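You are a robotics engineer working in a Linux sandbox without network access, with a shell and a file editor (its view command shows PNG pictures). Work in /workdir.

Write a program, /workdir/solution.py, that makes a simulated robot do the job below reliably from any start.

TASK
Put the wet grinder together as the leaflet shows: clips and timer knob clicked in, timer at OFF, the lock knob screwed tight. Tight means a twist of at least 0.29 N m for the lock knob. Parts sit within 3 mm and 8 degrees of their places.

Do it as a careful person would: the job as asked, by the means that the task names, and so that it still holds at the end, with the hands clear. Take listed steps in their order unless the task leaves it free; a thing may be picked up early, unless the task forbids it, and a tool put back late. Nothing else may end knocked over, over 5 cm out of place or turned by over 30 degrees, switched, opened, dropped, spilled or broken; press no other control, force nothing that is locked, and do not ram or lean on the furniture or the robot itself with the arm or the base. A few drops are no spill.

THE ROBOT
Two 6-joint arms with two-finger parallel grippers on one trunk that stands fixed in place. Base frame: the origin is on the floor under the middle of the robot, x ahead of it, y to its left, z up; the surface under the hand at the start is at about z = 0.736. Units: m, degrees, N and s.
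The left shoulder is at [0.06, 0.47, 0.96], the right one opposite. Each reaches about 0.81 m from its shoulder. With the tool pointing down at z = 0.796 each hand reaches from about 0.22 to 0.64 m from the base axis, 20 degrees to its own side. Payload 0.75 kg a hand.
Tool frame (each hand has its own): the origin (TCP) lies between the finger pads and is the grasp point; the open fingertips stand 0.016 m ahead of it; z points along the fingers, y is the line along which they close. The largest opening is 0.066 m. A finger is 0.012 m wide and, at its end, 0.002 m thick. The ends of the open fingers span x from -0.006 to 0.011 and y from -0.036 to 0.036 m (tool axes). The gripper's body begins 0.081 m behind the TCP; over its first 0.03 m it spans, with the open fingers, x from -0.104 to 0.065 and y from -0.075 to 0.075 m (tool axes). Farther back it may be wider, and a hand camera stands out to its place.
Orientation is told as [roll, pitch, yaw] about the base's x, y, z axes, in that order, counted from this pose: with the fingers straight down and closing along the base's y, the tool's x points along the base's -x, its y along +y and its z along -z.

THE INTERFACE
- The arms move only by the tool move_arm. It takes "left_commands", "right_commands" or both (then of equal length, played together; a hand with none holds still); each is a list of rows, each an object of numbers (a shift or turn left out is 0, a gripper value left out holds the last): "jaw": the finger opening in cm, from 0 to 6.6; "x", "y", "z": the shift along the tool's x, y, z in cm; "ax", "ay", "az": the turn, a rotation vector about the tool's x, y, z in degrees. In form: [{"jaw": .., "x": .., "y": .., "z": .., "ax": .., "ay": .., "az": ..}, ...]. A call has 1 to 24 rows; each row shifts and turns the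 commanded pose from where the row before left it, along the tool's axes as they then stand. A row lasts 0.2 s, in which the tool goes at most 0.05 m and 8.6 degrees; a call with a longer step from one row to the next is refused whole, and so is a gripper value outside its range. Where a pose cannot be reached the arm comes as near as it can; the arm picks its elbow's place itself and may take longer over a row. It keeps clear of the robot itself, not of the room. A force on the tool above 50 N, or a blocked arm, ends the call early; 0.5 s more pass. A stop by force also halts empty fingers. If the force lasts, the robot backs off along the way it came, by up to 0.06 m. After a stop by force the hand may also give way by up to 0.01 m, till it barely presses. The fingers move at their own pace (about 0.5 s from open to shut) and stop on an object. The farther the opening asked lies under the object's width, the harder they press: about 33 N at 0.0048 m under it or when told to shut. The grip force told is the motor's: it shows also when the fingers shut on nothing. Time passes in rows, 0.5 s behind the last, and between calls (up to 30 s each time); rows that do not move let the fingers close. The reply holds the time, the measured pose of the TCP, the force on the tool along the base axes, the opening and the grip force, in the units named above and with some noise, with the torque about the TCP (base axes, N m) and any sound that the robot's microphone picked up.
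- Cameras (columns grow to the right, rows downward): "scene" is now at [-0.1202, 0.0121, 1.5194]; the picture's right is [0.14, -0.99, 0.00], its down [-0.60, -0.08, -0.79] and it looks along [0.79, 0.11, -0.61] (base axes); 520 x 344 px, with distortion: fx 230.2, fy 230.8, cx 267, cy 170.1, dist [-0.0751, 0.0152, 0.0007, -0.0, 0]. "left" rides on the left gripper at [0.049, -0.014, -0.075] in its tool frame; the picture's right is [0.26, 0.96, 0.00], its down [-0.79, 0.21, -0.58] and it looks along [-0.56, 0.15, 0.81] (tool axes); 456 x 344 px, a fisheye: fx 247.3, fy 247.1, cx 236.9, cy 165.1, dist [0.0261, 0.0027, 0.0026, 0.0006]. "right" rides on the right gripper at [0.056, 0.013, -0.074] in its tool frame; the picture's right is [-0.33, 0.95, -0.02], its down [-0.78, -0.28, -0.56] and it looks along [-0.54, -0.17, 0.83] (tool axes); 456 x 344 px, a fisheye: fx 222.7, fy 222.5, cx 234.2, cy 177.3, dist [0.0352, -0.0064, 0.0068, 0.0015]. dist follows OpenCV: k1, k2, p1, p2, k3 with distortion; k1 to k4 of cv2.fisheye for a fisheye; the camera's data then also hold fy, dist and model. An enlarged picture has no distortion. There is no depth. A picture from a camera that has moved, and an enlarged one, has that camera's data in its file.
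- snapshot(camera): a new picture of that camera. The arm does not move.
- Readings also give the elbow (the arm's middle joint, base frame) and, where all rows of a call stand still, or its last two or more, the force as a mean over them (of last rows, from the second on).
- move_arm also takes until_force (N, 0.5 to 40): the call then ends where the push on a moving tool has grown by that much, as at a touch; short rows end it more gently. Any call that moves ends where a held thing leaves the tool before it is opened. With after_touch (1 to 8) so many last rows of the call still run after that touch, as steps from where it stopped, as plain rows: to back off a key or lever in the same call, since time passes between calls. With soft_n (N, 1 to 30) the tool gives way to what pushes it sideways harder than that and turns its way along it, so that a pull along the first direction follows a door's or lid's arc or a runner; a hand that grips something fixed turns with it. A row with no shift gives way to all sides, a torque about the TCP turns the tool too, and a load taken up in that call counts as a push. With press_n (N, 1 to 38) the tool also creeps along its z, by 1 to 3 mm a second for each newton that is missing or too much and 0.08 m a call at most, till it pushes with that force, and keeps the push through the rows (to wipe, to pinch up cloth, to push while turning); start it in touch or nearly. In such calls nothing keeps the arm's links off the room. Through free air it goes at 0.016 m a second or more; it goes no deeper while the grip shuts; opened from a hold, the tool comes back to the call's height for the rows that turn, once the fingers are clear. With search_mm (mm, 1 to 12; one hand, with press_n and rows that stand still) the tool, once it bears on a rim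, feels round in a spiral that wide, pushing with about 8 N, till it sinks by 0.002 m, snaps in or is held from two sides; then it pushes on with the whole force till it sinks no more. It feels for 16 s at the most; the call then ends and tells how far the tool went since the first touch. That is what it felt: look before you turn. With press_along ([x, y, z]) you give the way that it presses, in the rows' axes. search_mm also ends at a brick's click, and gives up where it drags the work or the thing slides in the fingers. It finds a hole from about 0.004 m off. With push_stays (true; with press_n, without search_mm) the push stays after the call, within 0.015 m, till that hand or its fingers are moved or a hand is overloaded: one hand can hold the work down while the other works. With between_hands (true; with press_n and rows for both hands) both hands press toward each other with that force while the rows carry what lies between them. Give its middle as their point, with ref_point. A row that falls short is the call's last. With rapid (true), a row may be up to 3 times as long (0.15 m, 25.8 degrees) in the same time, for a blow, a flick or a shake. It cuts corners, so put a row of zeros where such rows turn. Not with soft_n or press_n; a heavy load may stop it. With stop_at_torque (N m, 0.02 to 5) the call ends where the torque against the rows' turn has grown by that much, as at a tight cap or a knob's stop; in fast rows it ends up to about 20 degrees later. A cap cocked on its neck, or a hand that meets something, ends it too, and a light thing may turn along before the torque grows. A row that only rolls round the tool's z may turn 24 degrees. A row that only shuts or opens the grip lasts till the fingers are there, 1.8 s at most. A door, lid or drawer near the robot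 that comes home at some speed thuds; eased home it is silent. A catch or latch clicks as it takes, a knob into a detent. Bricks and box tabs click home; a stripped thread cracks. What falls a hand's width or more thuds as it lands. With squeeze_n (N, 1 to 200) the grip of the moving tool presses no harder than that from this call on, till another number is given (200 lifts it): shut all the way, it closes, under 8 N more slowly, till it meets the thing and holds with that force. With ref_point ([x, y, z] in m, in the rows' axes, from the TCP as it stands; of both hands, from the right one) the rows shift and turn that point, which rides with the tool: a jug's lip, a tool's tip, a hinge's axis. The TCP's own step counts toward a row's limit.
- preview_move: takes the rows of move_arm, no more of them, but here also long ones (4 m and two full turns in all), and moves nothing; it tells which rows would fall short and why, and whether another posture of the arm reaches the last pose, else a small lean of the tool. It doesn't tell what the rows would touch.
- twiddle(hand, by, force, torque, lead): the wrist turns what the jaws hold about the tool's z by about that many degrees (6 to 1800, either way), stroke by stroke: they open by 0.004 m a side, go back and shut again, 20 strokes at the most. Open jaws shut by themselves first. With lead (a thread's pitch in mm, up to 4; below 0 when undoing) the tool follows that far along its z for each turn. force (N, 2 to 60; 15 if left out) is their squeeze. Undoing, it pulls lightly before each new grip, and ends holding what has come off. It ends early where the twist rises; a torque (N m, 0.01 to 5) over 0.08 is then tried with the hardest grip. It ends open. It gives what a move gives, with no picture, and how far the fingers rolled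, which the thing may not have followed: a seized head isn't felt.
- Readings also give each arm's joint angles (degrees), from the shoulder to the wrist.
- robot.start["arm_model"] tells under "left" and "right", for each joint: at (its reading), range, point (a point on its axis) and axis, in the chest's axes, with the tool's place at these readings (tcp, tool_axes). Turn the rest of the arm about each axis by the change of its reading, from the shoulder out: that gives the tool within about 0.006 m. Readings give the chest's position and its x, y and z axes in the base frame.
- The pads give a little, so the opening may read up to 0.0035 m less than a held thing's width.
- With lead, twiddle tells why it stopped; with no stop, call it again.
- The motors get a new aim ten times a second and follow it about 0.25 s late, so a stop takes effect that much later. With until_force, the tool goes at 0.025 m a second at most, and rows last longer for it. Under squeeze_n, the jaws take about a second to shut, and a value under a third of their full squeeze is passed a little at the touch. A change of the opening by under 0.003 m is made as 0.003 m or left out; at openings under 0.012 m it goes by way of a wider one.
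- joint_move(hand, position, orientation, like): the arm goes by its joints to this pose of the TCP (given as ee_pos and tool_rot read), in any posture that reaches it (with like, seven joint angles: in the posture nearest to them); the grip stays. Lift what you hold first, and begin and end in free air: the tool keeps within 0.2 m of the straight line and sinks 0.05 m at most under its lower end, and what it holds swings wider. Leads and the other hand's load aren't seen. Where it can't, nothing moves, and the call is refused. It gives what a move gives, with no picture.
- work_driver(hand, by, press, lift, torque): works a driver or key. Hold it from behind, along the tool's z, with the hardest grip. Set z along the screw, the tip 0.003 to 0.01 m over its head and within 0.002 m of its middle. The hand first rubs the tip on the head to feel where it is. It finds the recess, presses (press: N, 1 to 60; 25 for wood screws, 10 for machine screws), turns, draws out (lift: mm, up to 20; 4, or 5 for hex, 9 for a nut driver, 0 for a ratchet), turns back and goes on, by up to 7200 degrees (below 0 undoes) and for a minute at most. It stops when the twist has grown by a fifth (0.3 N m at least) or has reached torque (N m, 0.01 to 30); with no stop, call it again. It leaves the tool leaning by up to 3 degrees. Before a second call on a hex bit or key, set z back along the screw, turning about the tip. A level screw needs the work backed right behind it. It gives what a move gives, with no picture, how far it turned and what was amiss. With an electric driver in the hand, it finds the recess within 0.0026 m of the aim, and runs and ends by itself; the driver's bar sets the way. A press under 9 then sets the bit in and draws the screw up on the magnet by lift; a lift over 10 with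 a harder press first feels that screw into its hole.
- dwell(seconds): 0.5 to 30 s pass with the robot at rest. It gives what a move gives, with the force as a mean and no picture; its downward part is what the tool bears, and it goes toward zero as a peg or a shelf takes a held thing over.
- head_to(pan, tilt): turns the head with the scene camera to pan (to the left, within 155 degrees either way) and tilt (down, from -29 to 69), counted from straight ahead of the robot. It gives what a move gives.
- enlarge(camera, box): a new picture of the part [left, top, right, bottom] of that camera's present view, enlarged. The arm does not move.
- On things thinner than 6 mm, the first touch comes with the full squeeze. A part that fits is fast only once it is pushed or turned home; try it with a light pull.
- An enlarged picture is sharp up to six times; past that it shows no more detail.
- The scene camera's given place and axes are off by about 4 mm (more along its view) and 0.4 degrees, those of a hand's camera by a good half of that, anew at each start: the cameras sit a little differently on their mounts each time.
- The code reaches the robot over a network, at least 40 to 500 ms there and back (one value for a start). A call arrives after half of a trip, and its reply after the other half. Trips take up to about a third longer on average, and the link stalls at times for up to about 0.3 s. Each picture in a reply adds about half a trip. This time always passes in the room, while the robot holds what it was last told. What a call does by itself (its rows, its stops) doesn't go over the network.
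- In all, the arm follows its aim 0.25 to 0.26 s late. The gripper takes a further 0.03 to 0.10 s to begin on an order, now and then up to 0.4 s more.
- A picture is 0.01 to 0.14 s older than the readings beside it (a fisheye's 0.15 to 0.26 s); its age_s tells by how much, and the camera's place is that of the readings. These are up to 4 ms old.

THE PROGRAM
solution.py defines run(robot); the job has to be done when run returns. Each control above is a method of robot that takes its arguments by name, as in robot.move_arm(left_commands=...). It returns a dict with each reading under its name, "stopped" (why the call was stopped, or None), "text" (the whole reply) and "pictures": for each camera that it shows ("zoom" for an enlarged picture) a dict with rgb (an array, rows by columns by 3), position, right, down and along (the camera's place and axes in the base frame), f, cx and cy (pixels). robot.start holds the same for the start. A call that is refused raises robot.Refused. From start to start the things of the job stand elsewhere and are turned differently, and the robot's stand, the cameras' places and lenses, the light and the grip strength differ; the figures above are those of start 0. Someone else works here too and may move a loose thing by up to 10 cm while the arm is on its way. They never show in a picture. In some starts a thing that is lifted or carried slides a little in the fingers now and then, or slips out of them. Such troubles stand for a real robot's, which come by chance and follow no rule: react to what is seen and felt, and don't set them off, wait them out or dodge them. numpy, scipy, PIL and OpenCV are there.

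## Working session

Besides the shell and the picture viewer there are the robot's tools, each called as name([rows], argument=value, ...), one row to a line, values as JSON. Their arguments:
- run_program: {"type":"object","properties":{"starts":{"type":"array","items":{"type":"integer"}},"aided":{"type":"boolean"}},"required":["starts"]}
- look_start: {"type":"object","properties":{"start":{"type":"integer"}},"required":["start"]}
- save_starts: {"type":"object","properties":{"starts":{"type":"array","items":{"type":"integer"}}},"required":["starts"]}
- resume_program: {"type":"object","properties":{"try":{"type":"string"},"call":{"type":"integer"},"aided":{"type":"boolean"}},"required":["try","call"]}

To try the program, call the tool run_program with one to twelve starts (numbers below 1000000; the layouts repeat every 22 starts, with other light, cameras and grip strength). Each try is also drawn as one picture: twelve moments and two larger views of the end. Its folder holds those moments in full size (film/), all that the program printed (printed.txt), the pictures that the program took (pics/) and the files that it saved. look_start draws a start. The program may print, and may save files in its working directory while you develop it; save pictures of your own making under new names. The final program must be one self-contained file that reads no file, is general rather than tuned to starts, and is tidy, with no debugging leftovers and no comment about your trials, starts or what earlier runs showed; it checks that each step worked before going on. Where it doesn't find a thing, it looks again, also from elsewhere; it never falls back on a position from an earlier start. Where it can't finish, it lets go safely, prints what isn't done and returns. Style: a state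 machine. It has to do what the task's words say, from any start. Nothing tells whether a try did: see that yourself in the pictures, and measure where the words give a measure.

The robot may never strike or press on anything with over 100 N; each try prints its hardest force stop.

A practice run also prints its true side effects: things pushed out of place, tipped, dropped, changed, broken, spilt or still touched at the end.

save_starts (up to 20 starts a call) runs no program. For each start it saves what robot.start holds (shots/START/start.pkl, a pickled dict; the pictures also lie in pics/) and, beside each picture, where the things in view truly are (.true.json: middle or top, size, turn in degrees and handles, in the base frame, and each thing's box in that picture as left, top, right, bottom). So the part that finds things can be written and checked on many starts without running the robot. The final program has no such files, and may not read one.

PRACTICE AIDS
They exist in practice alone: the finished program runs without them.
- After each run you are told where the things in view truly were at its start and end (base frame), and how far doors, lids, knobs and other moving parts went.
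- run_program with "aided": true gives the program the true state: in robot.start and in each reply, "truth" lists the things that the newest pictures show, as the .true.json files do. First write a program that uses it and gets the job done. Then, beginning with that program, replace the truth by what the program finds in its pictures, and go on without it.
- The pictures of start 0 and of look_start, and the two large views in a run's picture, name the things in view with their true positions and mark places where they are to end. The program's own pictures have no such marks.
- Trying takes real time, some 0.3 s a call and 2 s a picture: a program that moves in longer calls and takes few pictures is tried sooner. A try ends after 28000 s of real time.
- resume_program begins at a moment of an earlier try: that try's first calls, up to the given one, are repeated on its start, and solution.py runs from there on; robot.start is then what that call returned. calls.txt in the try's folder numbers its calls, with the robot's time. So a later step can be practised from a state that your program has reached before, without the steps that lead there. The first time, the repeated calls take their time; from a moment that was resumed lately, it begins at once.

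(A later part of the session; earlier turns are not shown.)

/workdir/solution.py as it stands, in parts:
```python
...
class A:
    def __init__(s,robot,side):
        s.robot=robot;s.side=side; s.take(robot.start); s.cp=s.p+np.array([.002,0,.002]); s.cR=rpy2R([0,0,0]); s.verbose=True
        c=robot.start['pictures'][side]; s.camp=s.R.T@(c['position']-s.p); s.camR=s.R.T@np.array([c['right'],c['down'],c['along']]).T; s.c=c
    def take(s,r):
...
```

View /tmp/a.png

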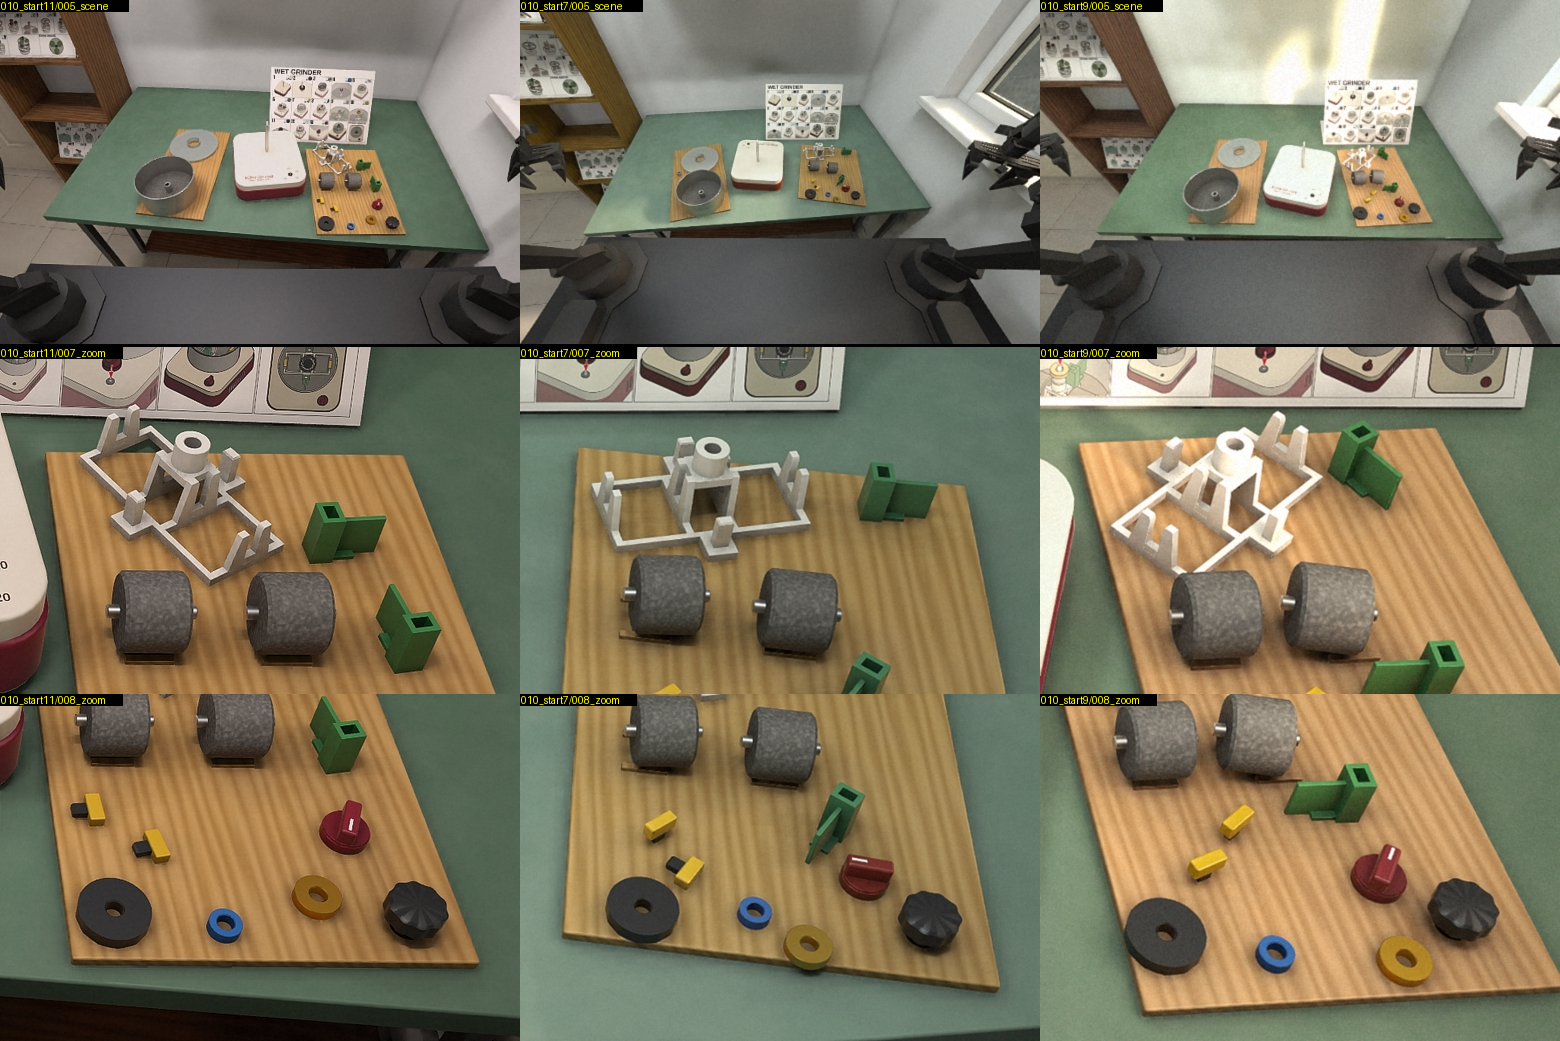

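```bash
cd /workdir
mkdir -p src; cat > src/10_geometry.py <<'E'
import numpy as np
import cv2
from scipy.spatial import ConvexHull
from scipy.spatial.transform import Rotation

MM = 0.001
DEG = np.pi / 180
UP = np.array([0.0, 0.0, 1.0])


# ---------------------------------------------------------------- poses

def rot_x(a):
    c, s = np.cos(a), np.sin(a)
    return np.array([[1, 0, 0], [0, c, -s], [0, s, c]])


def rot_y(a):
    c, s = np.cos(a), np.sin(a)
    return np.array([[c, 0, s], [0, 1, 0], [-s, 0, c]])


def rot_z(a):
    c, s = np.cos(a), np.sin(a)
    return np.array([[c, -s, 0], [s, c, 0], [0, 0, 1]])


def pose(p=(0, 0, 0), R=None):
    T = np.eye(4)
    T[:3, 3] = p
    if R is not None:
        T[:3, :3] = R
    return T


def inverse(T):
    return pose(-T[:3, :3].T @ T[:3, 3], T[:3, :3].T)


def apply(T, points):
    return np.asarray(points, float) @ T[:3, :3].T + T[:3, 3]


def shifted(T, by):
    return pose(T[:3, 3] + by, T[:3, :3])


def nudged(T, twist):
    """T shifted and turned about its own origin, in its parent's axes."""
    return pose(T[:3, 3] + twist[:3], cv2.Rodrigues(np.array(twist[3:], float))[0] @ T[:3, :3])


def difference(A, B):
    """The twist that nudges B into A."""
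    return np.r_[A[:3, 3] - B[:3, 3], Rotation.from_matrix(A[:3, :3] @ B[:3, :3].T).as_rotvec()]


def unit(v):
    return v / (np.linalg.norm(v, axis=-1, keepdims=True) + 1e-12)


def wrap(a, period=2 * np.pi):
    return (a + period / 2) % period - period / 2


def yaw_of(T):
    return np.arctan2(T[1, 0] - T[0, 1], T[0, 0] + T[1, 1])


def tilt_of(T):
    return np.arccos(np.clip(T[2, 2], -1, 1))


def heading_of(v):
    return np.arctan2(v[1], v[0])


# ---------------------------------------------------------------- solids (sizes are given in mm)

class Block:
    """A convex solid, the hull of its corners."""

    def __init__(self, corners, drawn=True):
        self.corners = np.array(corners, float) * MM
        self.drawn = drawn
        self.hull = ConvexHull(self.corners)
        self.planes = np.unique(self.hull.equations.round(7), axis=0)

    def distance(self, points):
        return (points @ self.planes[:, :3].T + self.planes[:, 3]).max(-1)

    def hides(self, points, eye):
        start = points @ self.planes[:, :3].T + self.planes[:, 3]
        rise = self.planes[:, :3] @ eye + self.planes[:, 3] - start
        t = -start / np.where(np.abs(rise) < 1e-12, 1e-12, rise)
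        return np.where(rise < 0, t, 0).max(1) < np.where(rise >= 0, t, 1).min(1)

    def edges(self):
        """Rows of point, direction and the normals of the two faces that meet there."""
        rows = []
        for i, face in enumerate(self.hull.simplices):
            for k, j in enumerate(self.hull.neighbors[i]):
                n1, n2 = self.hull.equations[[i, j], :3]
                if j > i and n1 @ n2 < 0.9995:
                    a, b = self.corners[np.delete(face, k)]
                    n = max(1, round(np.linalg.norm(b - a) / Shape.SPACING))
                    rows += [np.r_[a + (b - a) * (m + 0.5) / n, unit(b - a), n1, n2] for m in range(n)]
        return np.array(rows)

    def limbs(self, eye):
        return np.zeros((0, 9))

    def surface(self, step):
        points = []
        for a, b, c in self.corners[self.hull.simplices]:
            n = int(max(np.linalg.norm(e) for e in (b - a, c - a, c - b)) / step) + 1
            points += [a + (b - a) * i / n + (c - a) * j / n for i in range(n + 1) for j in range(n + 1 - i)]
        return np.array(points)


class Round:
    """A cylinder or cone about the z axis of its frame, with or without a bore."""

    def __init__(self, z0, z1, r0, r1=None, bore=0.0, at=(0, 0, 0), axes=None, drawn=True):
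        self.z0, self.z1, self.r0, self.bore = z0 * MM, z1 * MM, r0 * MM, bore * MM
        self.r1 = self.r0 if r1 is None else r1 * MM
        self.slope = (self.r1 - self.r0) / (self.z1 - self.z0)
        self.frame = pose(np.array(at) * MM, axes)
        self.local = inverse(self.frame)
        self.drawn = drawn
        r = max(self.r0, self.r1)
        self.corners = apply(self.frame, [(x, y, z) for x in (-r, r) for y in (-r, r) for z in (self.z0, self.z1)])

    def radius(self, z):
        return self.r0 + self.slope * (z - self.z0)

    def distance(self, points):
        x, y, z = np.moveaxis(apply(self.local, points), -1, 0)
        r = np.hypot(x, y)
        d = np.maximum((r - self.radius(z)) / np.hypot(1, self.slope), np.maximum(self.z0 - z, z - self.z1))
        return np.maximum(d, self.bore - r) if self.bore else d

    def hides(self, points, eye):
        p = apply(self.local, points)
        d = apply(self.local, eye) - p
        dz = np.where(np.abs(d[:, 2]) < 1e-9, 1e-9, d[:, 2])
        ta, tb = (self.z0 - p[:, 2]) / dz, (self.z1 - p[:, 2]) / dz
        lo, hi = np.maximum(np.minimum(ta, tb), 0), np.minimum(np.maximum(ta, tb), 1)
        grow = self.slope * dz
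        curve = (d[:, :2] ** 2).sum(1) - grow ** 2
        nearest = (self.radius(p[:, 2]) * grow - (p[:, :2] * d[:, :2]).sum(1)) / np.maximum(curve, 1e-12)
        t = np.stack([lo, hi, np.clip(nearest, lo, np.maximum(lo, hi))])
        r = np.hypot(p[:, 0] + t * d[:, 0], p[:, 1] + t * d[:, 1])
        return (lo < hi) & (r < self.radius(p[:, 2] + t * dz)).any(0) & (r.max(0) > self.bore)

    def placed(self, points, *directions):
        R = self.frame[:3, :3]
        return np.hstack([apply(self.frame, points)] + [np.broadcast_to(d, points.shape) @ R.T for d in directions])

    @staticmethod
    def spokes(r, step):
        a = np.linspace(0, 2 * np.pi, max(6, int(2 * np.pi * r / step)), endpoint=False)
        return np.c_[np.cos(a), np.sin(a), 0 * a]

    def edges(self):
        rows = []
        for z, r, face in ((self.z0, self.r0, -UP), (self.z1, self.r1, UP)):
            out = self.spokes(r, Shape.SPACING)
            rows.append(self.placed(out * r + z * UP, np.cross(UP, out), unit(out - self.slope * UP), face))
            if self.bore:
                out = self.spokes(self.bore, Shape.SPACING)
                rows.append(self.placed(out * self.bore + z * UP, np.cross(UP, out), -out, face))
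        return np.vstack(rows)

    def limbs(self, eye):
        """Rows of point, direction and normal along the two lines where the sight grazes the mantle."""
        e = apply(self.local, eye)
        c = self.radius(e[2]) / (np.hypot(e[0], e[1]) + 1e-9)
        if abs(c) > 0.97:
            return np.zeros((0, 9))
        n = max(1, round((self.z1 - self.z0) / Shape.SPACING))
        z = (self.z0 + (self.z1 - self.z0) * (np.arange(n) + 0.5) / n)[:, None]
        rows = []
        for side in (-1, 1):
            out = rot_z(heading_of(e) + side * np.arccos(c))[:, 0]
            rows.append(self.placed(out * self.radius(z) + z * UP, unit(UP + self.slope * out), out))
        return np.vstack(rows)

    def surface(self, step):
        rings = [(self.radius(z), z) for z in np.linspace(self.z0, self.z1, int((self.z1 - self.z0) / step) + 2)]
        for z, r in ((self.z0, self.r0), (self.z1, self.r1)):
            rings += [(q, z) for q in np.arange(self.bore, r, step)]
        return apply(self.frame, np.vstack([self.spokes(r, step) * r + z * UP for r, z in rings]))


class Shape:
    """A union of solids with the edges that a camera can see on it."""
    SPACING = 0.8 * MM

    def __init__(self, solids, period=2 * np.pi):
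        self.solids = solids
        self.period = period  # the turn about z after which it looks the same; 0 if it is round
        corners = np.vstack([s.corners for s in solids])
        self.middle = (corners.min(0) + corners.max(0)) / 2
        self.reach = np.linalg.norm(corners - self.middle, axis=1).max()
        self.top = corners[:, 2].max()
        self.lines = self.outer_edges()
        self.clouds = {}

    def outer_edges(self):
        rows = np.vstack([np.zeros((0, 12))] + [s.edges() for s in self.solids if s.drawn])
        a = (np.arange(24) + 0.5) * np.pi / 12
        u, v = rows[:, None, 6:9], np.cross(rows[:, 3:6], rows[:, 6:9])[:, None]
        around = rows[:, None, :3] + 0.1 * MM * (u * np.cos(a)[:, None] + v * np.sin(a)[:, None])
        inside = np.stack([s.distance(around) < 0 for s in self.solids])
        alone = inside.any(2).sum(0) <= 1
        return rows[alone | (inside.any(0).mean(1) < 0.45)]

    def distance(self, points):
        return np.min([s.distance(points) for s in self.solids], axis=0)

    def hides(self, points, eye):
        hidden = np.zeros(len(points), bool)
        near = np.linalg.norm(np.cross(unit(points - eye), self.middle - eye), axis=1) < self.reach
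        if near.any():
            hidden[near] = np.any([s.hides(points[near], eye) for s in self.solids], axis=0)
        return hidden

    def outline(self, eye, every):
        """Points, directions and slightly lifted points of the edges that face the eye."""
        p, n1, n2 = self.lines[:, :3], self.lines[:, 6:9], self.lines[:, 9:]
        f1, f2 = ((eye - p) * n1).sum(1) > 0, ((eye - p) * n2).sum(1) > 0
        shown = (f1 != f2) | (f1 & ((n1 * n2).sum(1) < 0.6))
        rows = np.vstack([np.c_[self.lines[shown, :6], unit(n1 + n2)[shown]]]
                         + [s.limbs(eye) for s in self.solids if s.drawn])[::every]
        lifted = rows[:, :3] + 0.1 * MM * rows[:, 6:]
        free = ~self.hides(lifted, eye)
        return rows[free, :3], rows[free, 3:6], lifted[free]

    def cloud(self, step):
        if step not in self.clouds:
            points = np.vstack([s.surface(step) for s in self.solids])
            points = points[self.distance(points) > -0.2 * MM]
            self.clouds[step] = points[np.unique((points / (0.6 * step)).round(), axis=0, return_index=True)[1]]
        return self.clouds[step]


def box(x0, x1, y0, y1, z0, z1, **how):
    return Block([(x, y, z) for x in (x0, x1) for y in (y0, y1) for z in (z0, z1)], **how)


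def loft(*levels, **how):
    """The hull of level rectangles, each given as z, x0, x1, y0, y1."""
    return Block([(x, y, z) for z, x0, x1, y0, y1 in levels for x in (x0, x1) for y in (y0, y1)], **how)


def cushion(x0, x1, half_y, radius, levels, **how):
    """A box with round corners; each level is a height and an inset."""
    corners = []
    for z, inset in levels:
        for k, (x, y) in enumerate([(x1 - radius, half_y - radius), (x0 + radius, half_y - radius),
                                    (x0 + radius, radius - half_y), (x1 - radius, radius - half_y)]):
            for a in (k + np.linspace(0, 1, 9)) * np.pi / 2:
                corners.append((x + (radius - inset) * np.cos(a), y + (radius - inset) * np.sin(a), z))
    return Block(corners, **how)
E
cat > src/30_vision.py <<'E'


# ---------------------------------------------------------------- things, pictures and the fitting of edges

class Frame:
    """A pose in its parent frame, or in the world if it has none."""

    def __init__(self, T=None, parent=None):
        self.T = np.eye(4) if T is None else T
        self.parent = parent

    @property
    def world(self):
        return self.T if self.parent is None else self.parent.world @ self.T

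    @property
    def at(self):
        return self.world[:3, 3]

    def chain(self):
        return [self] + (self.parent.chain() if self.parent else [])

    def hang_on(self, parent, world=None):
        world = self.world if world is None else world
        self.parent = parent
        self.T = world if parent is None else inverse(parent.world) @ world


class Body(Frame):
    def __init__(self, name, shape, T=None, parent=None, scale=1.0):
        super().__init__(T, parent)
        self.name, self.shape, self.scale = name, shape, scale

    def point(self, local):
        return apply(self.world, np.asarray(local) * self.scale)

    def local(self, points):
        return apply(inverse(self.world), points) / self.scale

    @property
    def middle(self):
        return self.point(self.shape.middle)

    def distance(self, points):
        return self.shape.distance(self.local(points)) * self.scale

    def hides(self, points, eye):
        return self.shape.hides(self.local(points), self.local(eye))


def camera_pose(picture):
    u, _, vt = np.linalg.svd(np.array([picture["right"], picture["down"], picture["along"]]).T)
    return pose(picture["position"], u @ vt)


class View:
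    """A picture with its lens and the frame of its camera."""

    def __init__(self, picture, camera, screens=()):
        self.camera = camera
        self.screens = list(screens)  # bodies that stand in the way in this picture only
        self.rgb = np.asarray(picture["rgb"], np.float32)
        self.size = np.array(self.rgb.shape[1::-1])
        self.focus = np.array([picture["f"], picture.get("fy", picture["f"])])
        self.centre = np.array([picture["cx"], picture["cy"]]) - 0.5
        self.lens, self.dist = picture.get("model"), picture.get("dist")
        tone = np.log(cv2.GaussianBlur(self.rgb, (0, 0), 0.8) + 25)
        self.tone = tone + 0.7 * (tone - tone.mean(2, keepdims=True))
        self.fields = {}

    def pixels(self, seen):
        """Picture positions of points that are given in the camera's axes."""
        if self.lens == "fisheye":
            r = np.linalg.norm(seen[..., :2], axis=-1, keepdims=True) + 1e-12
            a = np.minimum(np.arctan2(r, seen[..., 2:]), 1.5)
            flat = seen[..., :2] / r * a * (1 + sum(k * a ** (2 * i + 2) for i, k in enumerate(self.dist)))
        else:
            flat = seen[..., :2] / np.maximum(seen[..., 2:], 1e-3)
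            if self.lens:
                k1, k2, p1, p2, k3 = self.dist
                x, y = flat[..., 0], flat[..., 1]
                rr = x * x + y * y
                gain = 1 + rr * (k1 + rr * (k2 + rr * k3))
                flat = np.stack([x * gain + 2 * p1 * x * y + p2 * (rr + 2 * x * x),
                                 y * gain + 2 * p2 * x * y + p1 * (rr + 2 * y * y)], -1)
        return flat * self.focus + self.centre

    def project(self, points):
        return self.pixels(apply(inverse(self.camera.world), points))

    def shows(self, uv, margin=3):
        inside = ((uv > margin) & (uv < self.size - 1 - margin)).all(-1)
        if self.lens == "fisheye":
            inside &= np.linalg.norm((uv - self.centre) / self.focus, axis=-1) < 1.02
        return inside

    def pixel_size(self, point):
        return np.linalg.norm(point - self.camera.at) / self.focus[0]

    @staticmethod
    def sample(image, uv):
        uv = np.asarray(uv, np.float32)
        grid = uv.reshape(len(uv), -1, 2)
        values = cv2.remap(image, grid, None, cv2.INTER_LINEAR, borderMode=cv2.BORDER_REPLICATE)
        return values.reshape(uv.shape[:-1] + image.shape[2:])

    def field(self, blur):
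        """Edge directions as doubled angles, with a length near 1 on clear edges."""
        if blur not in self.fields:
            gx, gy = (cv2.Scharr(self.tone, -1, *d) / 32 for d in ((1, 0), (0, 1)))
            xx, yy, xy = (gx * gx).sum(2), (gy * gy).sum(2), (gx * gy).sum(2)
            field = np.dstack([xx - yy, 2 * xy]) / (xx + yy + 0.04 ** 2)[..., None]
            self.fields[blur] = cv2.GaussianBlur(field, (0, 0), blur) if blur else field
        return self.fields[blur]

    def outline(self, body, others=(), gap=3.0):
        """The body's visible edge points (own axes), their picture positions and their normals there."""
        eye = self.camera.at
        every = max(1, round(gap * self.pixel_size(body.middle) / Shape.SPACING))
        points, along, lifted = body.shape.outline(body.local(eye), every)
        uv = self.project(body.point(points))
        keep = self.shows(uv)
        lifted = body.point(lifted)
        for other in list(others) + self.screens:
            if other is not body and keep.any():
                keep[keep] = ~other.hides(lifted[keep], eye)
        points, along, uv = points[keep], along[keep], uv[keep]
        run = unit(self.project(body.point(points + 0.1 * MM * along)) - uv)
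        return points, uv, run[:, ::-1] * [1, -1]

    def agreement(self, uv, normals, blur=0):
        return (self.sample(self.field(blur), uv) * doubled(normals)).sum(-1)

    def score(self, body, others=()):
        """How well the body's edges show in this picture (about 0 to 1), and on how many points."""
        _, uv, normals = self.outline(body, others)
        return (float(self.agreement(uv, normals).mean()), len(uv)) if len(uv) > 5 else (0.0, 0)

    def best_shift(self, uv, normals, span, blur):
        """The shift in pixels at which an outline fits best, and its score there."""
        corner = np.floor(uv.min(0)).astype(int)
        cell = np.round(uv - corner).astype(int)
        w, h = cell.max(0) + 1
        stamp = np.zeros((h, w, 2), np.float32)
        np.add.at(stamp, (cell[:, 1], cell[:, 0]), doubled(normals) / (len(uv) + 10))
        move = np.float32([[1, 0, span - corner[0]], [0, 1, span - corner[1]]])
        area = cv2.warpAffine(self.field(blur), move, (w + 2 * span, h + 2 * span), flags=cv2.INTER_NEAREST)
        _, score, _, spot = cv2.minMaxLoc(cv2.matchTemplate(area, stamp, cv2.TM_CCORR))
        return np.array(spot) - span, score

    def crossings(self, uv, normals, span):
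        """Offsets and weights of the three clearest edges along each normal."""
        steps = np.arange(-span - 1.5, span + 1.6, 0.5)
        line = uv[:, None] + steps[:, None] * normals[:, None]
        side = (normals[:, ::-1] * [1, -1])[:, None]
        tone = sum(self.sample(self.tone, line + k * side) for k in (-1.3, 0, 1.3)) / 3
        slope = np.linalg.norm(tone[:, 2:] - tone[:, :-2], axis=2)
        a, b, c = slope[:, :-2], slope[:, 1:-1], slope[:, 2:]
        offset = steps[2:-2] + 0.25 * (a - c) / np.minimum(a - 2 * b + c, -1e-9)
        aligned = self.agreement(line[:, 2:-2], normals[:, None])
        weight = np.where((b >= a) & (b > c) & (aligned > 0.1), aligned * b / (b + 0.05), 0)
        best = np.argsort(-weight, axis=1)[:, :3]
        return np.take_along_axis(offset, best, 1), np.take_along_axis(weight, best, 1)


def doubled(normals):
    x, y = normals[..., 0], normals[..., 1]
    return np.stack([x * x - y * y, 2 * x * y], -1)


def spread(shift, turn):
    """Standard deviations of a pose from mm and degrees, each one number or three."""
    return np.r_[np.broadcast_to(shift, 3) * MM, np.broadcast_to(turn, 3) * DEG]


class Fit:
    """Moves frames until the edges of bodies lie on the edges in pictures.

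    pairs lists (view, body); free maps each movable frame to the uncertainty of its present pose.
    """

    def __init__(self, pairs, free, others=(), scaled=(), scale_spread=1e-6):
        self.pairs, self.others, self.scaled = pairs, others, list(scaled)
        self.frames = list(free)
        self.expected = [frame.T for frame in self.frames]
        self.growth = 0.0
        self.prior = np.diag(1 / np.concatenate([free[f] for f in self.frames] + [[scale_spread]]) ** 2)
        self.information = self.prior

    def match(self, span):
        matches = []
        for view, body in self.pairs:
            points, uv, normals = view.outline(body, self.others)
            if len(points) > 3:
                reach = float(np.clip(span / view.pixel_size(body.middle), 1.5, 30))
                offsets, weights = view.crossings(uv, normals, np.ceil(reach))
                matches.append((view, body, points, uv, normals, offsets, weights, reach))
        return matches

    def residuals(self, match):
        view, body, points, uv, normals, offsets, weights, reach = match
        gaps = offsets - ((view.project(body.point(points)) - uv) * normals).sum(1)[:, None]
        trust = weights / (1 + (gaps / (0.6 * reach)) ** 2) ** 2
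        pick = np.arange(len(points)), trust.argmax(1)
        return gaps[pick], trust[pick]

    def jacobian(self, view, body, points, normals):
        world = body.point(points)
        uv = view.project(world)
        pull = np.stack([((view.project(world + 1e-5 * e) - uv) * normals).sum(1) for e in np.eye(3)], 1) / 1e-5
        J = np.zeros((len(points), len(self.prior)))
        for k, frame in enumerate(self.frames):
            sign = (frame in body.chain()) - (frame in view.camera.chain())
            if sign:
                axes = frame.parent.world[:3, :3] if frame.parent else np.eye(3)
                J[:, 6 * k:6 * k + 6] = sign * np.c_[pull @ axes, np.cross(world - frame.at, pull) @ axes]
        if body in self.scaled:
            J[:, -1] = (pull * (world - body.at)).sum(1)
        return J

    def step(self, matches):
        state = np.concatenate([difference(f.T, T) for f, T in zip(self.frames, self.expected)] + [[self.growth]])
        A, b = self.prior.copy(), -self.prior @ state
        for match in matches:
            view, body, points, _, normals = match[:5]
            gaps, trust = self.residuals(match)
            noise = np.hypot(0.5, 0.25 * MM / view.pixel_size(body.middle))
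            trust = trust / noise ** 2 / (1 + trust.sum() / 60)
            J = self.jacobian(view, body, points, normals)
            A += J.T @ (J * trust[:, None])
            b += J.T @ (gaps * trust)
        change = np.linalg.solve(A, b)
        for k, frame in enumerate(self.frames):
            frame.T = nudged(frame.T, change[6 * k:6 * k + 6])
        self.growth += change[-1]
        for body in self.scaled:
            body.scale *= np.exp(change[-1])
        self.information = A

    def run(self, *spans):
        """Each span is how far (mm) edges are looked for in one round."""
        for span in spans:
            matches = self.match(span * MM)
            for _ in range(4):
                self.step(matches)
        return self

    def covariance(self, frame):
        k = 6 * self.frames.index(frame)
        return np.linalg.inv(self.information)[k:k + 6, k:k + 6]
E
cat > dev/util.py <<'E'
import pickle,glob,json,sys,os
np.set_printoptions(suppress=True,linewidth=200,precision=3)
def load(run): 
    x=pickle.load(open(f'/workdir/runs/{run}/log.pkl','rb')); return x[0] if isinstance(x,tuple) else x
def pic(r): return list(r['pictures'].values())[0]
def mkview(r): return View(pic(r),Frame(camera_pose(pic(r))))
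def draw(view,bodies,others=None,k=2,crop=None,size=None,label=None):
    im=cv2.cvtColor(view.rgb.astype(np.uint8),cv2.COLOR_RGB2BGR);o=np.zeros(2)
    U=[view.outline(b,bodies if others is None else others,gap=2) for b in bodies]
    if crop is not None:
        uv=np.vstack([u[1] for u in U]+[np.zeros((0,2))])
        if len(uv)==0: uv=np.array([[0,0],view.size])
        c=(uv.min(0)+uv.max(0))/2;h=(uv.max(0)-uv.min(0)).max()/2+crop
        o=c-h;k=size/(2*h);dims=(size,size)
    else: dims=(int(im.shape[1]*k),int(im.shape[0]*k))
    im=cv2.warpAffine(im,np.float32([[k,0,-o[0]*k],[0,k,-o[1]*k]]),dims,flags=cv2.INTER_CUBIC)
    for _,uv,n in U:
        if len(uv)==0: continue
        a=view.agreement(uv,n)
        for p,s in zip((uv-o)*k,a): cv2.circle(im,(int(p[0]*8),int(p[1]*8)),7,(0,255,0) if s>.3 else (255,0,255),-1,cv2.LINE_AA,3)
    if label: cv2.putText(im,label,(2,12),0,.45,(0,0,0),3);cv2.putText(im,label,(2,12),0,.45,(0,255,255))
    return im
def sheet(ims,c,out='/tmp/a.png'):
    h=max(i.shape[0] for i in ims);w=max(i.shape[1] for i in ims)
    W=np.zeros((h*((len(ims)+c-1)//c),w*c,3),np.uint8)
    for k,i in enumerate(ims): W[h*(k//c):h*(k//c)+i.shape[0],w*(k%c):w*(k%c)+i.shape[1]]=i
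    cv2.imwrite(out,W)
def onplane(view,uv,z):
    d=np.c_[(np.array(uv,float).reshape(-1,2)-view.centre)/view.focus,np.ones(len(np.array(uv).reshape(-1,2)))]@view.camera.world[:3,:3].T
    e=view.camera.at;return e+d*((z-e[2])/d[:,2:])
E
cat > dev/par.py <<'E'
PAR=dict(
 base=dict(x0=-161,x1=111,hy=120,rad=45,top=82,red=50,fil=4,foot=6,inred=0,rs=6,sh=200,ch=2,rt=3.8,tip=216,sx=-122,sy=-75,dr=7.5,dh=1,pr=3,ph=12),
 coupling=dict(r=26,h=11.6,b=6.7),collar=dict(r=11.5,h=9.5,b=6.7),washer=dict(r=16.3,h=8.6,b=6.7),sleeve=dict(r=10.5,h=19.5,b=6.7),
 drum=dict(r=93.5,ri=90.5,lip=94.5,lh=3,h=88,fl=12,tr=11,th=42,b=6.7),
 cover=dict(r=96,z0=6,z1=9,nr=28,nb=25,h=25,lr=89),
 stone=dict(r=27.8,l=22.5,c=2.5,ar=4,al=30.2),
 wiper=dict(o=8,i=4.7,h=42,bl=42,bt=1.6,bh=36,fw=10,fl=22,fh=3),
 clip=dict(t=4.8,l=12.5,h0=12,h=23,tt=4,tw=4.7,tz=3,te=3.3),
 lock=dict(r=19.3,z0=12,z1=24,h=28,hr=11,tr=14),
 timer=dict(r=16.5,z1=11,h=24,fw=4.5,f0=-16.5,f1=18.5,m0=5,m1=16,mw=1.5),
 cradle=dict(L=75.5,W=37,bar=4.5,bh=6,fo=5,sl=4.6,sz=10,fz=25,fh=36,f0=20,f1=14,f2=8,i0=13,i1=18,ih=45,ifz=25,if0=20,if1=14,if2=8,pz=39,pw=12,hr=12,h=63,b=6.7,tw=10,ty=55.5,py=45,ps=4,ph=30,pc=3,pe=1.2,th=6),
)
def build(name,P=None):
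    d=type('d',(),P or PAR[name])
    if name=='base':
        s=(d.sx,d.sy,0);f=d.fil
        return Shape([cushion(d.x0,d.x1,d.hy,d.rad,[(d.red,0),(d.top-f,0),(d.top-.5*f,.134*f),(d.top-.134*f,.5*f),(d.top,f)]),
          cushion(d.x0,d.x1,d.hy,d.rad,[(d.foot,.4),(d.red,.4)],drawn=False),
          Round(d.top,d.sh,d.rs),Round(d.sh,d.sh+d.ch,d.rs,d.rt),Round(d.sh+d.ch,d.tip-1.2,d.rt),Round(d.tip-1.2,d.tip,d.rt,d.rt-1),
          Round(d.top,d.top+d.dh,d.dr,at=s),Round(d.top+d.dh,d.top+d.ph-1,d.pr,at=s),Round(d.top+d.ph-1,d.top+d.ph,d.pr,d.pr-1,at=s)])
    if name in('coupling','collar','washer','sleeve'): return Shape([Round(0,d.h,d.r,bore=d.b)],0)
    if name=='drum': return Shape([Round(0,d.fl,d.r,bore=d.b),Round(d.fl,d.h-d.lh,d.r,bore=d.ri),Round(d.h-d.lh,d.h,d.lip,bore=d.ri),Round(d.fl,d.th,d.tr,bore=d.b)],0)
    if name=='cover': return Shape([Round(0,d.z0,d.lr,bore=d.lr-3,drawn=False),Round(d.z0,d.z1,d.r,bore=d.nb),Round(d.z1,d.h,d.nr,bore=d.nb)],0)
    if name=='stone':
        A=rot_y(np.pi/2)
        return Shape([Round(-d.l+d.c,d.l-d.c,d.r,axes=A),Round(-d.l,-d.l+d.c,d.r-d.c,d.r,axes=A),Round(d.l-d.c,d.l,d.r,d.r-d.c,axes=A),Round(-d.al,d.al,d.ar,axes=A)],np.pi)
    if name=='wiper': return Shape([box(-d.o,-d.i,-d.o,d.o,0,d.h),box(d.i,d.o,-d.o,d.o,0,d.h),box(-d.i,d.i,-d.o,-d.i,0,d.h),box(-d.i,d.i,d.i,d.o,0,d.h),box(d.o,d.bl,-d.bt,d.bt,0,d.bh),box(d.o,d.fl,-d.fw,d.fw,0,d.fh)])
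    if name=='clip': return Shape([box(-d.t,d.t,-d.l,d.l,d.h0,d.h),loft((0,-d.tt,d.tt,-d.te,d.te),(d.tz,-d.tt,d.tt,-d.tw,d.tw),(d.h0,-d.tt,d.tt,-d.tw,d.tw))],np.pi)
    if name=='lock': return Shape([Round(0,d.z0,d.hr),Round(d.z0,d.z1,d.r),Round(d.z1,d.h,d.r,d.tr)],0)
    if name=='timer': return Shape([Round(0,d.z1,d.r),box(d.f0,d.f1,-d.fw,d.fw,d.z1,d.h-.2),box(d.m0,d.m1,-d.mw,d.mw,d.h-.2,d.h)])
    if name=='cradle':
        S=[box(-d.i0,d.i0,-d.pw,d.pw,d.pz,d.ih),Round(d.ih,d.h,d.hr,bore=d.b)]
        for s in(-1,1):
            S+=[box(-d.L,d.L,s*(d.W-d.bar),s*d.W,0,d.bh),box(-d.tw,d.tw,s*d.W,s*d.ty,0,d.th)]
            a,b=d.ps,d.ps-d.pe;y=s*d.py
            S+=[loft((d.th,-a,a,y-a,y+a),(d.ph-d.pc,-a,a,y-a,y+a),(d.ph,-b,b,y-b,y+b))]
            for x0,x1,h,fz,f0,f1,f2 in[(s*(d.L-d.fo),s*d.L,d.fh,d.fz,d.f0,d.f1,d.f2),(s*d.i0,s*d.i1,d.ih,d.ifz,d.if0,d.if1,d.if2)]:
                S+=[box(x0,x1,-d.W+d.bar,d.W-d.bar,0,d.bh),box(x0,x1,-d.sl,d.sl,d.bh,d.sz)]
                for t in(-1,1): S+=[Block([(x,t*y,z) for x in(x0,x1) for y,z in[(d.sl,d.bh),(d.sl,fz),(f2,h),(f1,h),(f0,d.bh)]])]
        return Shape(S,np.pi)
NAMES={'grinder motor base':'base','drive coupling':'coupling','grinder drum':'drum','seal collar':'collar','roller cradle':'cradle','roller stone':'stone','batter wiper':'wiper','thrust washer':'washer','drum cover':'cover','axle clip':'clip','lock knob':'lock','timer knob':'timer','pressure sleeve':'sleeve'}
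if os.path.exists('/workdir/dev/par.json'):
    for k,v in json.load(open('/workdir/dev/par.json')).items(): PAR[k].update({a:b for a,b in v.items() if a in PAR[k]})
def from_truth(truth,views,shapes):
    s=[sum(t['size'])/.728 for t in truth if 'base' in t['name']][0];B=[]
    for t in truth:
        if t['name'] not in NAMES: continue
        n=NAMES[t['name']];b=Body(n,shapes[n],scale=s);best=None
        for k in range(4 if b.shape.period else 1):
            R=rot_z(t['yaw']*DEG+k*np.pi/2)@(rot_y(np.pi/2) if t['tilt']>60 else np.eye(3))
            b.T=pose(np.array(t['centre'])-R@b.shape.middle*s,R);sc=0
            for v in views:
                _,uv,nn=v.outline(b)
                if len(uv)>10: sc+=v.best_shift(uv,nn,int(.016/v.pixel_size(b.at)),1.5)[1]
            if best is None or sc>best[0]: best=(sc,b.T)
        b.T=best[1];B.append(b)
    return B
E
cat > dev/pre.py <<'E'
for f in ['src/10_geometry.py','src/30_vision.py','dev/util.py','dev/par.py']: exec(compile(open('/workdir/'+f).read(),f,'exec'))
E
cat > /tmp/t.py <<'E'
exec(open('/workdir/dev/pre.py').read())
import time;t=time.time()
shapes={n:build(n) for n in PAR};print(time.time()-t)
L=load('010_start11');cam=Frame(camera_pose(pic(L[0])));V=[View(pic(r),cam) for r in L[1:]]
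B=from_truth(L[0]['truth'],V,shapes);print(time.time()-t)
small=[b for b in B if b.name not in('base','cover')]
T0=cam.T
Fit([(v,b) for v in V for b in small],{cam:spread(4,.4)},B).run(12,12,8,5,3,2,1);print(time.time()-t,difference(cam.T,T0))
sheet([draw(v,B,k=1.7) for v in V],2)
E
python3 /tmp/t.py
```

```text
1.1447861194610596
1.572601079940796
2.447246551513672 [-0.004 -0.    -0.003 -0.006 -0.005  0.003]
```

View /tmp/a.png

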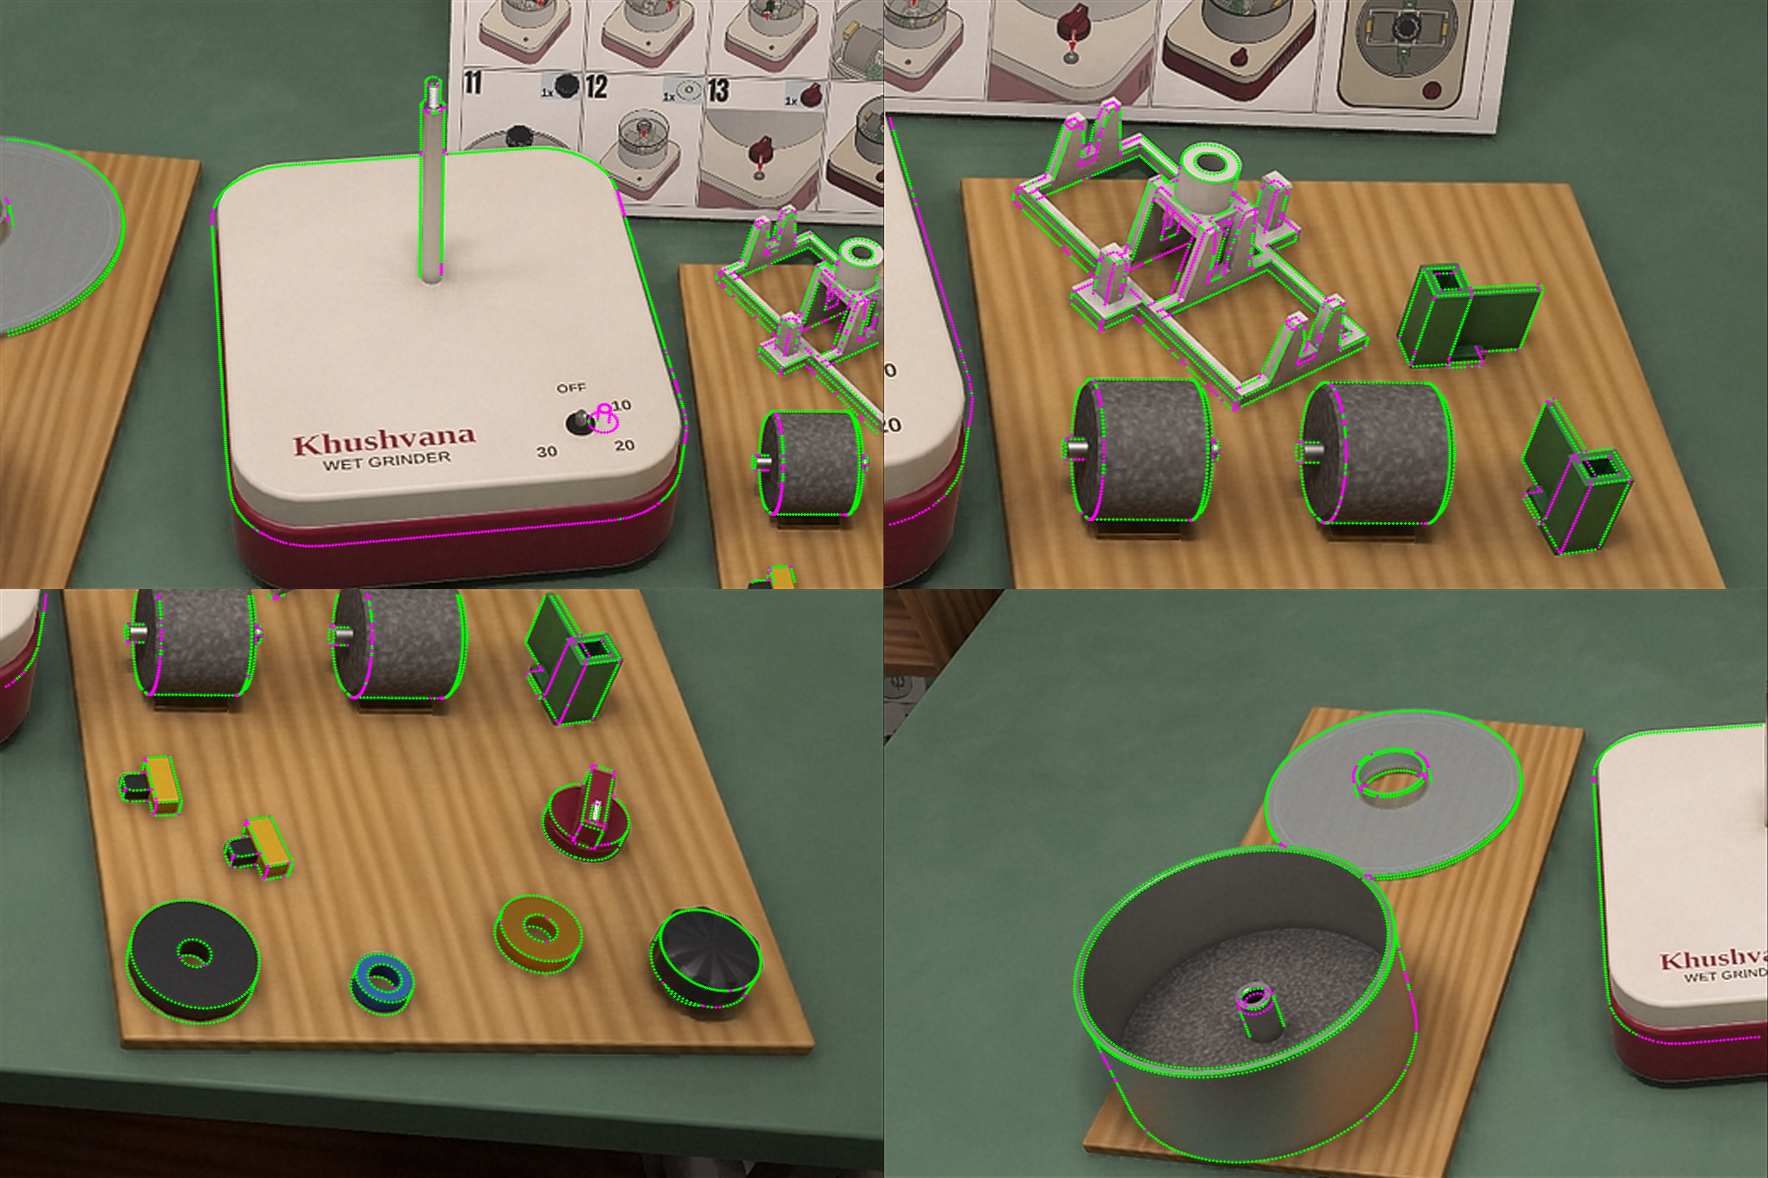

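```bash
cd /workdir; cat > dev/dims.py <<'E'
exec(open('/workdir/dev/pre.py').read())
from scipy.spatial import cKDTree
FIXED=dict(base=['tip','x1','x0'],coupling=['r'],collar=['r'],washer=['r'],sleeve=['r'],drum=['h'],cover=['r','h'],stone=['r'],wiper=['h'],clip=['l','h'],lock=['h'],timer=['h'],cradle=['L','ty','h'])
def collect(runs,names):
    shapes={n:build(n) for n in PAR};out={n:[] for n in names}
    for run in runs:
        L=load(run);sc=[r for r in L if r['cam']=='scene'];base=[t for r in L for t in r['truth'] if 'base' in t['name']][:1]
        for i,r in enumerate(L):
            if r['box'] is None or r['tag']=='grip': continue
            v=mkview(r);B=from_truth(r['truth']+([] if any('base' in t['name'] for t in r['truth']) else base),[v],shapes)
            for b in B:
                if b.name=='base': R=rot_z(wrap(yaw_of(b.T),np.pi/2));b.T=pose(b.middle-R@b.shape.middle*b.scale,R)
            O=[v.outline(b,B) for b in B];uv=np.vstack([o[1] for o in O]);nn=np.vstack([o[2] for o in O])
            if len(uv)<10: continue
            best=None;T0=v.camera.T
            for roll in (np.arange(-6,7,2) if r['cam']!='scene' else [0]):
                v.camera.T=T0@pose(R=rot_z(roll*DEG));O=[v.outline(b,B) for b in B];uv=np.vstack([o[1] for o in O]);nn=np.vstack([o[2] for o in O])
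                s,q=v.best_shift(uv,nn,int(v.focus[0]*(.12 if r['cam']!='scene' else .02)),3)
                if best is None or q>best[0]: best=(q,v.camera.T@pose(R=rot_y(-s[0]/v.focus[0])@rot_x(s[1]/v.focus[0])))
            for b in B:
                if b.name not in names: continue
                w=View(pic(r),Frame(best[1]));_,uv,nn=w.outline(b,B)
                if len(uv)<40 or w.pixel_size(b.middle)>(.0012 if b.name in('base','drum','cover') else .0008): continue
                s,q=w.best_shift(uv,nn,25,2);w.camera.T=w.camera.T@pose(R=rot_y(-s[0]/v.focus[0])@rot_x(s[1]/v.focus[0]))
                c=Body(b.name,b.shape,b.T,scale=b.scale);w.screens=[o for o in B if o is not b]
                w.sp=spread(6,.5) if r['cam']=='scene' else spread(8,3);c.T0=c.T
                Fit([(w,c)],{c:w.sp}).run(4,3,2,1.5,1)
                if w.score(c)[0]>.3: w.label=run[:3]+'/%d'%i;out[b.name].append((w,c))
    return out
def tune(name,obs,spans=(3,2,1.5,1,1,.7,.7)):
    P=PAR[name];keys=list(P)
    for span in spans:
        sh=build(name,P);alt=[build(name,{**P,k:P[k]+.1}) for k in keys]
        A=np.diag([1e4 if k in FIXED[name] else 1/1.5**2 for k in keys]);b=np.zeros(len(keys))
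        for v,c in obs:
            c.shape=sh;f=Fit([(v,c)],{c:v.sp});f.expected=[c.T0];f.run(span);m=f.match(span*MM)
            if not m: continue
            m=m[0];pts,uv,nn=m[2:5];g,w=f.residuals(m);w=w/np.hypot(.5,.1*MM/v.pixel_size(c.middle))**2/10
            Jp=f.jacobian(v,c,pts,nn)[:,:6];eye=c.local(v.camera.at)
            def rows(s):
                x=np.vstack([s.lines[:,:6]]+[q.limbs(eye)[:,:6] for q in s.solids]);return x[:,:3],x[:,3:]
            p0,d0=rows(sh);d=d0[cKDTree(p0).query(pts)[1]];Jd=[]
            for s in alt:
                p1,d1=rows(s);dist,j=cKDTree(np.c_[p1,abs(d1)*.003]).query(np.c_[pts,abs(d)*.003]);e=p1[j]-pts
                dm=unit(d+d1[j]*np.sign((d*d1[j]).sum(1))[:,None]);e-=dm*(e*dm).sum(1)[:,None];e[np.linalg.norm(e,axis=1)>.00025]=0
                Jd.append(((v.project(c.point(pts+e))-uv)*nn).sum(1)/.1)
            Jd=np.array(Jd).T;Hpp=np.linalg.inv(Jp.T@(Jp*w[:,None])+np.diag(1/v.sp**2));Hdp=Jd.T@(Jp*w[:,None])
            A+=Jd.T@(Jd*w[:,None])-Hdp@Hpp@Hdp.T;b+=Jd.T@(g*w)-Hdp@Hpp@(Jp.T@(g*w)-difference(c.T,c.T0)/v.sp**2)
        dx=np.linalg.solve(A,b)
        for k,x in zip(keys,dx): P[k]=round(float(P[k]+np.clip(x,-2,2)),2)
    sd=np.sqrt(np.diag(np.linalg.inv(A)))
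    print(name,len(obs),' '.join('%s=%.1f%s'%(k,P[k],'?' if s>.5 else '') for k,s in zip(keys,sd)))
    sh=build(name,P)
    for v,c in obs: c.shape=sh
if __name__=='__main__':
    names=sys.argv[1].split(',');runs=sys.argv[2:] or ['004_start0','005_start0','010_start11','010_start7','010_start9']
    O=collect(runs,names);ims=[]
    for n in names:
        tune(n,O[n]);O[n].sort(key=lambda o:-len(o[0].outline(o[1])[0]))
        ims+=[draw(v,[c],crop=12,size=380,label='%s %.2f'%(v.label,v.score(c)[0])) for v,c in O[n][:max(1,12//len(names))]]
    json.dump(PAR,open('/workdir/dev/par.json','w'));sheet(ims,4)
E
sed -i 's/red=50/red=59/; s/sy=-75/sy=-63/' dev/par.py; time python3 dev/dims.py cradle,wiper,clip,stone
```

```text
cradle 12 L=75.5 W=36.4 bar=4.9 bh=7.0 fo=5.8 sl=5.1 sz=9.3 fz=24.5? fh=36.5 f0=20.0 f1=13.8 f2=6.2 i0=13.8 i1=19.8 ih=44.7 ifz=28.5? if0=20.2 if1=13.0 if2=6.9 pz=41.2 pw=12.9 hr=11.9 h=63.0 b=6.6 tw=10.9 ty=55.5 py=45.4 ps=4.5 ph=30.0 pc=2.6? pe=0.8 th=5.5
wiper 19 o=8.3 i=4.1 h=42.0 bl=42.5 bt=1.6 bh=34.7 fw=6.8 fl=23.6 fh=0.2
clip 24 t=4.5 l=12.5 h0=12.0 h=23.0 tt=3.3 tw=5.0 tz=2.9 te=4.0
stone 26 r=27.8 l=21.0 c=0.5 ar=4.8 al=30.0
real	2m20.916s
user	2m27.901s
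sys	0m2.885s
```

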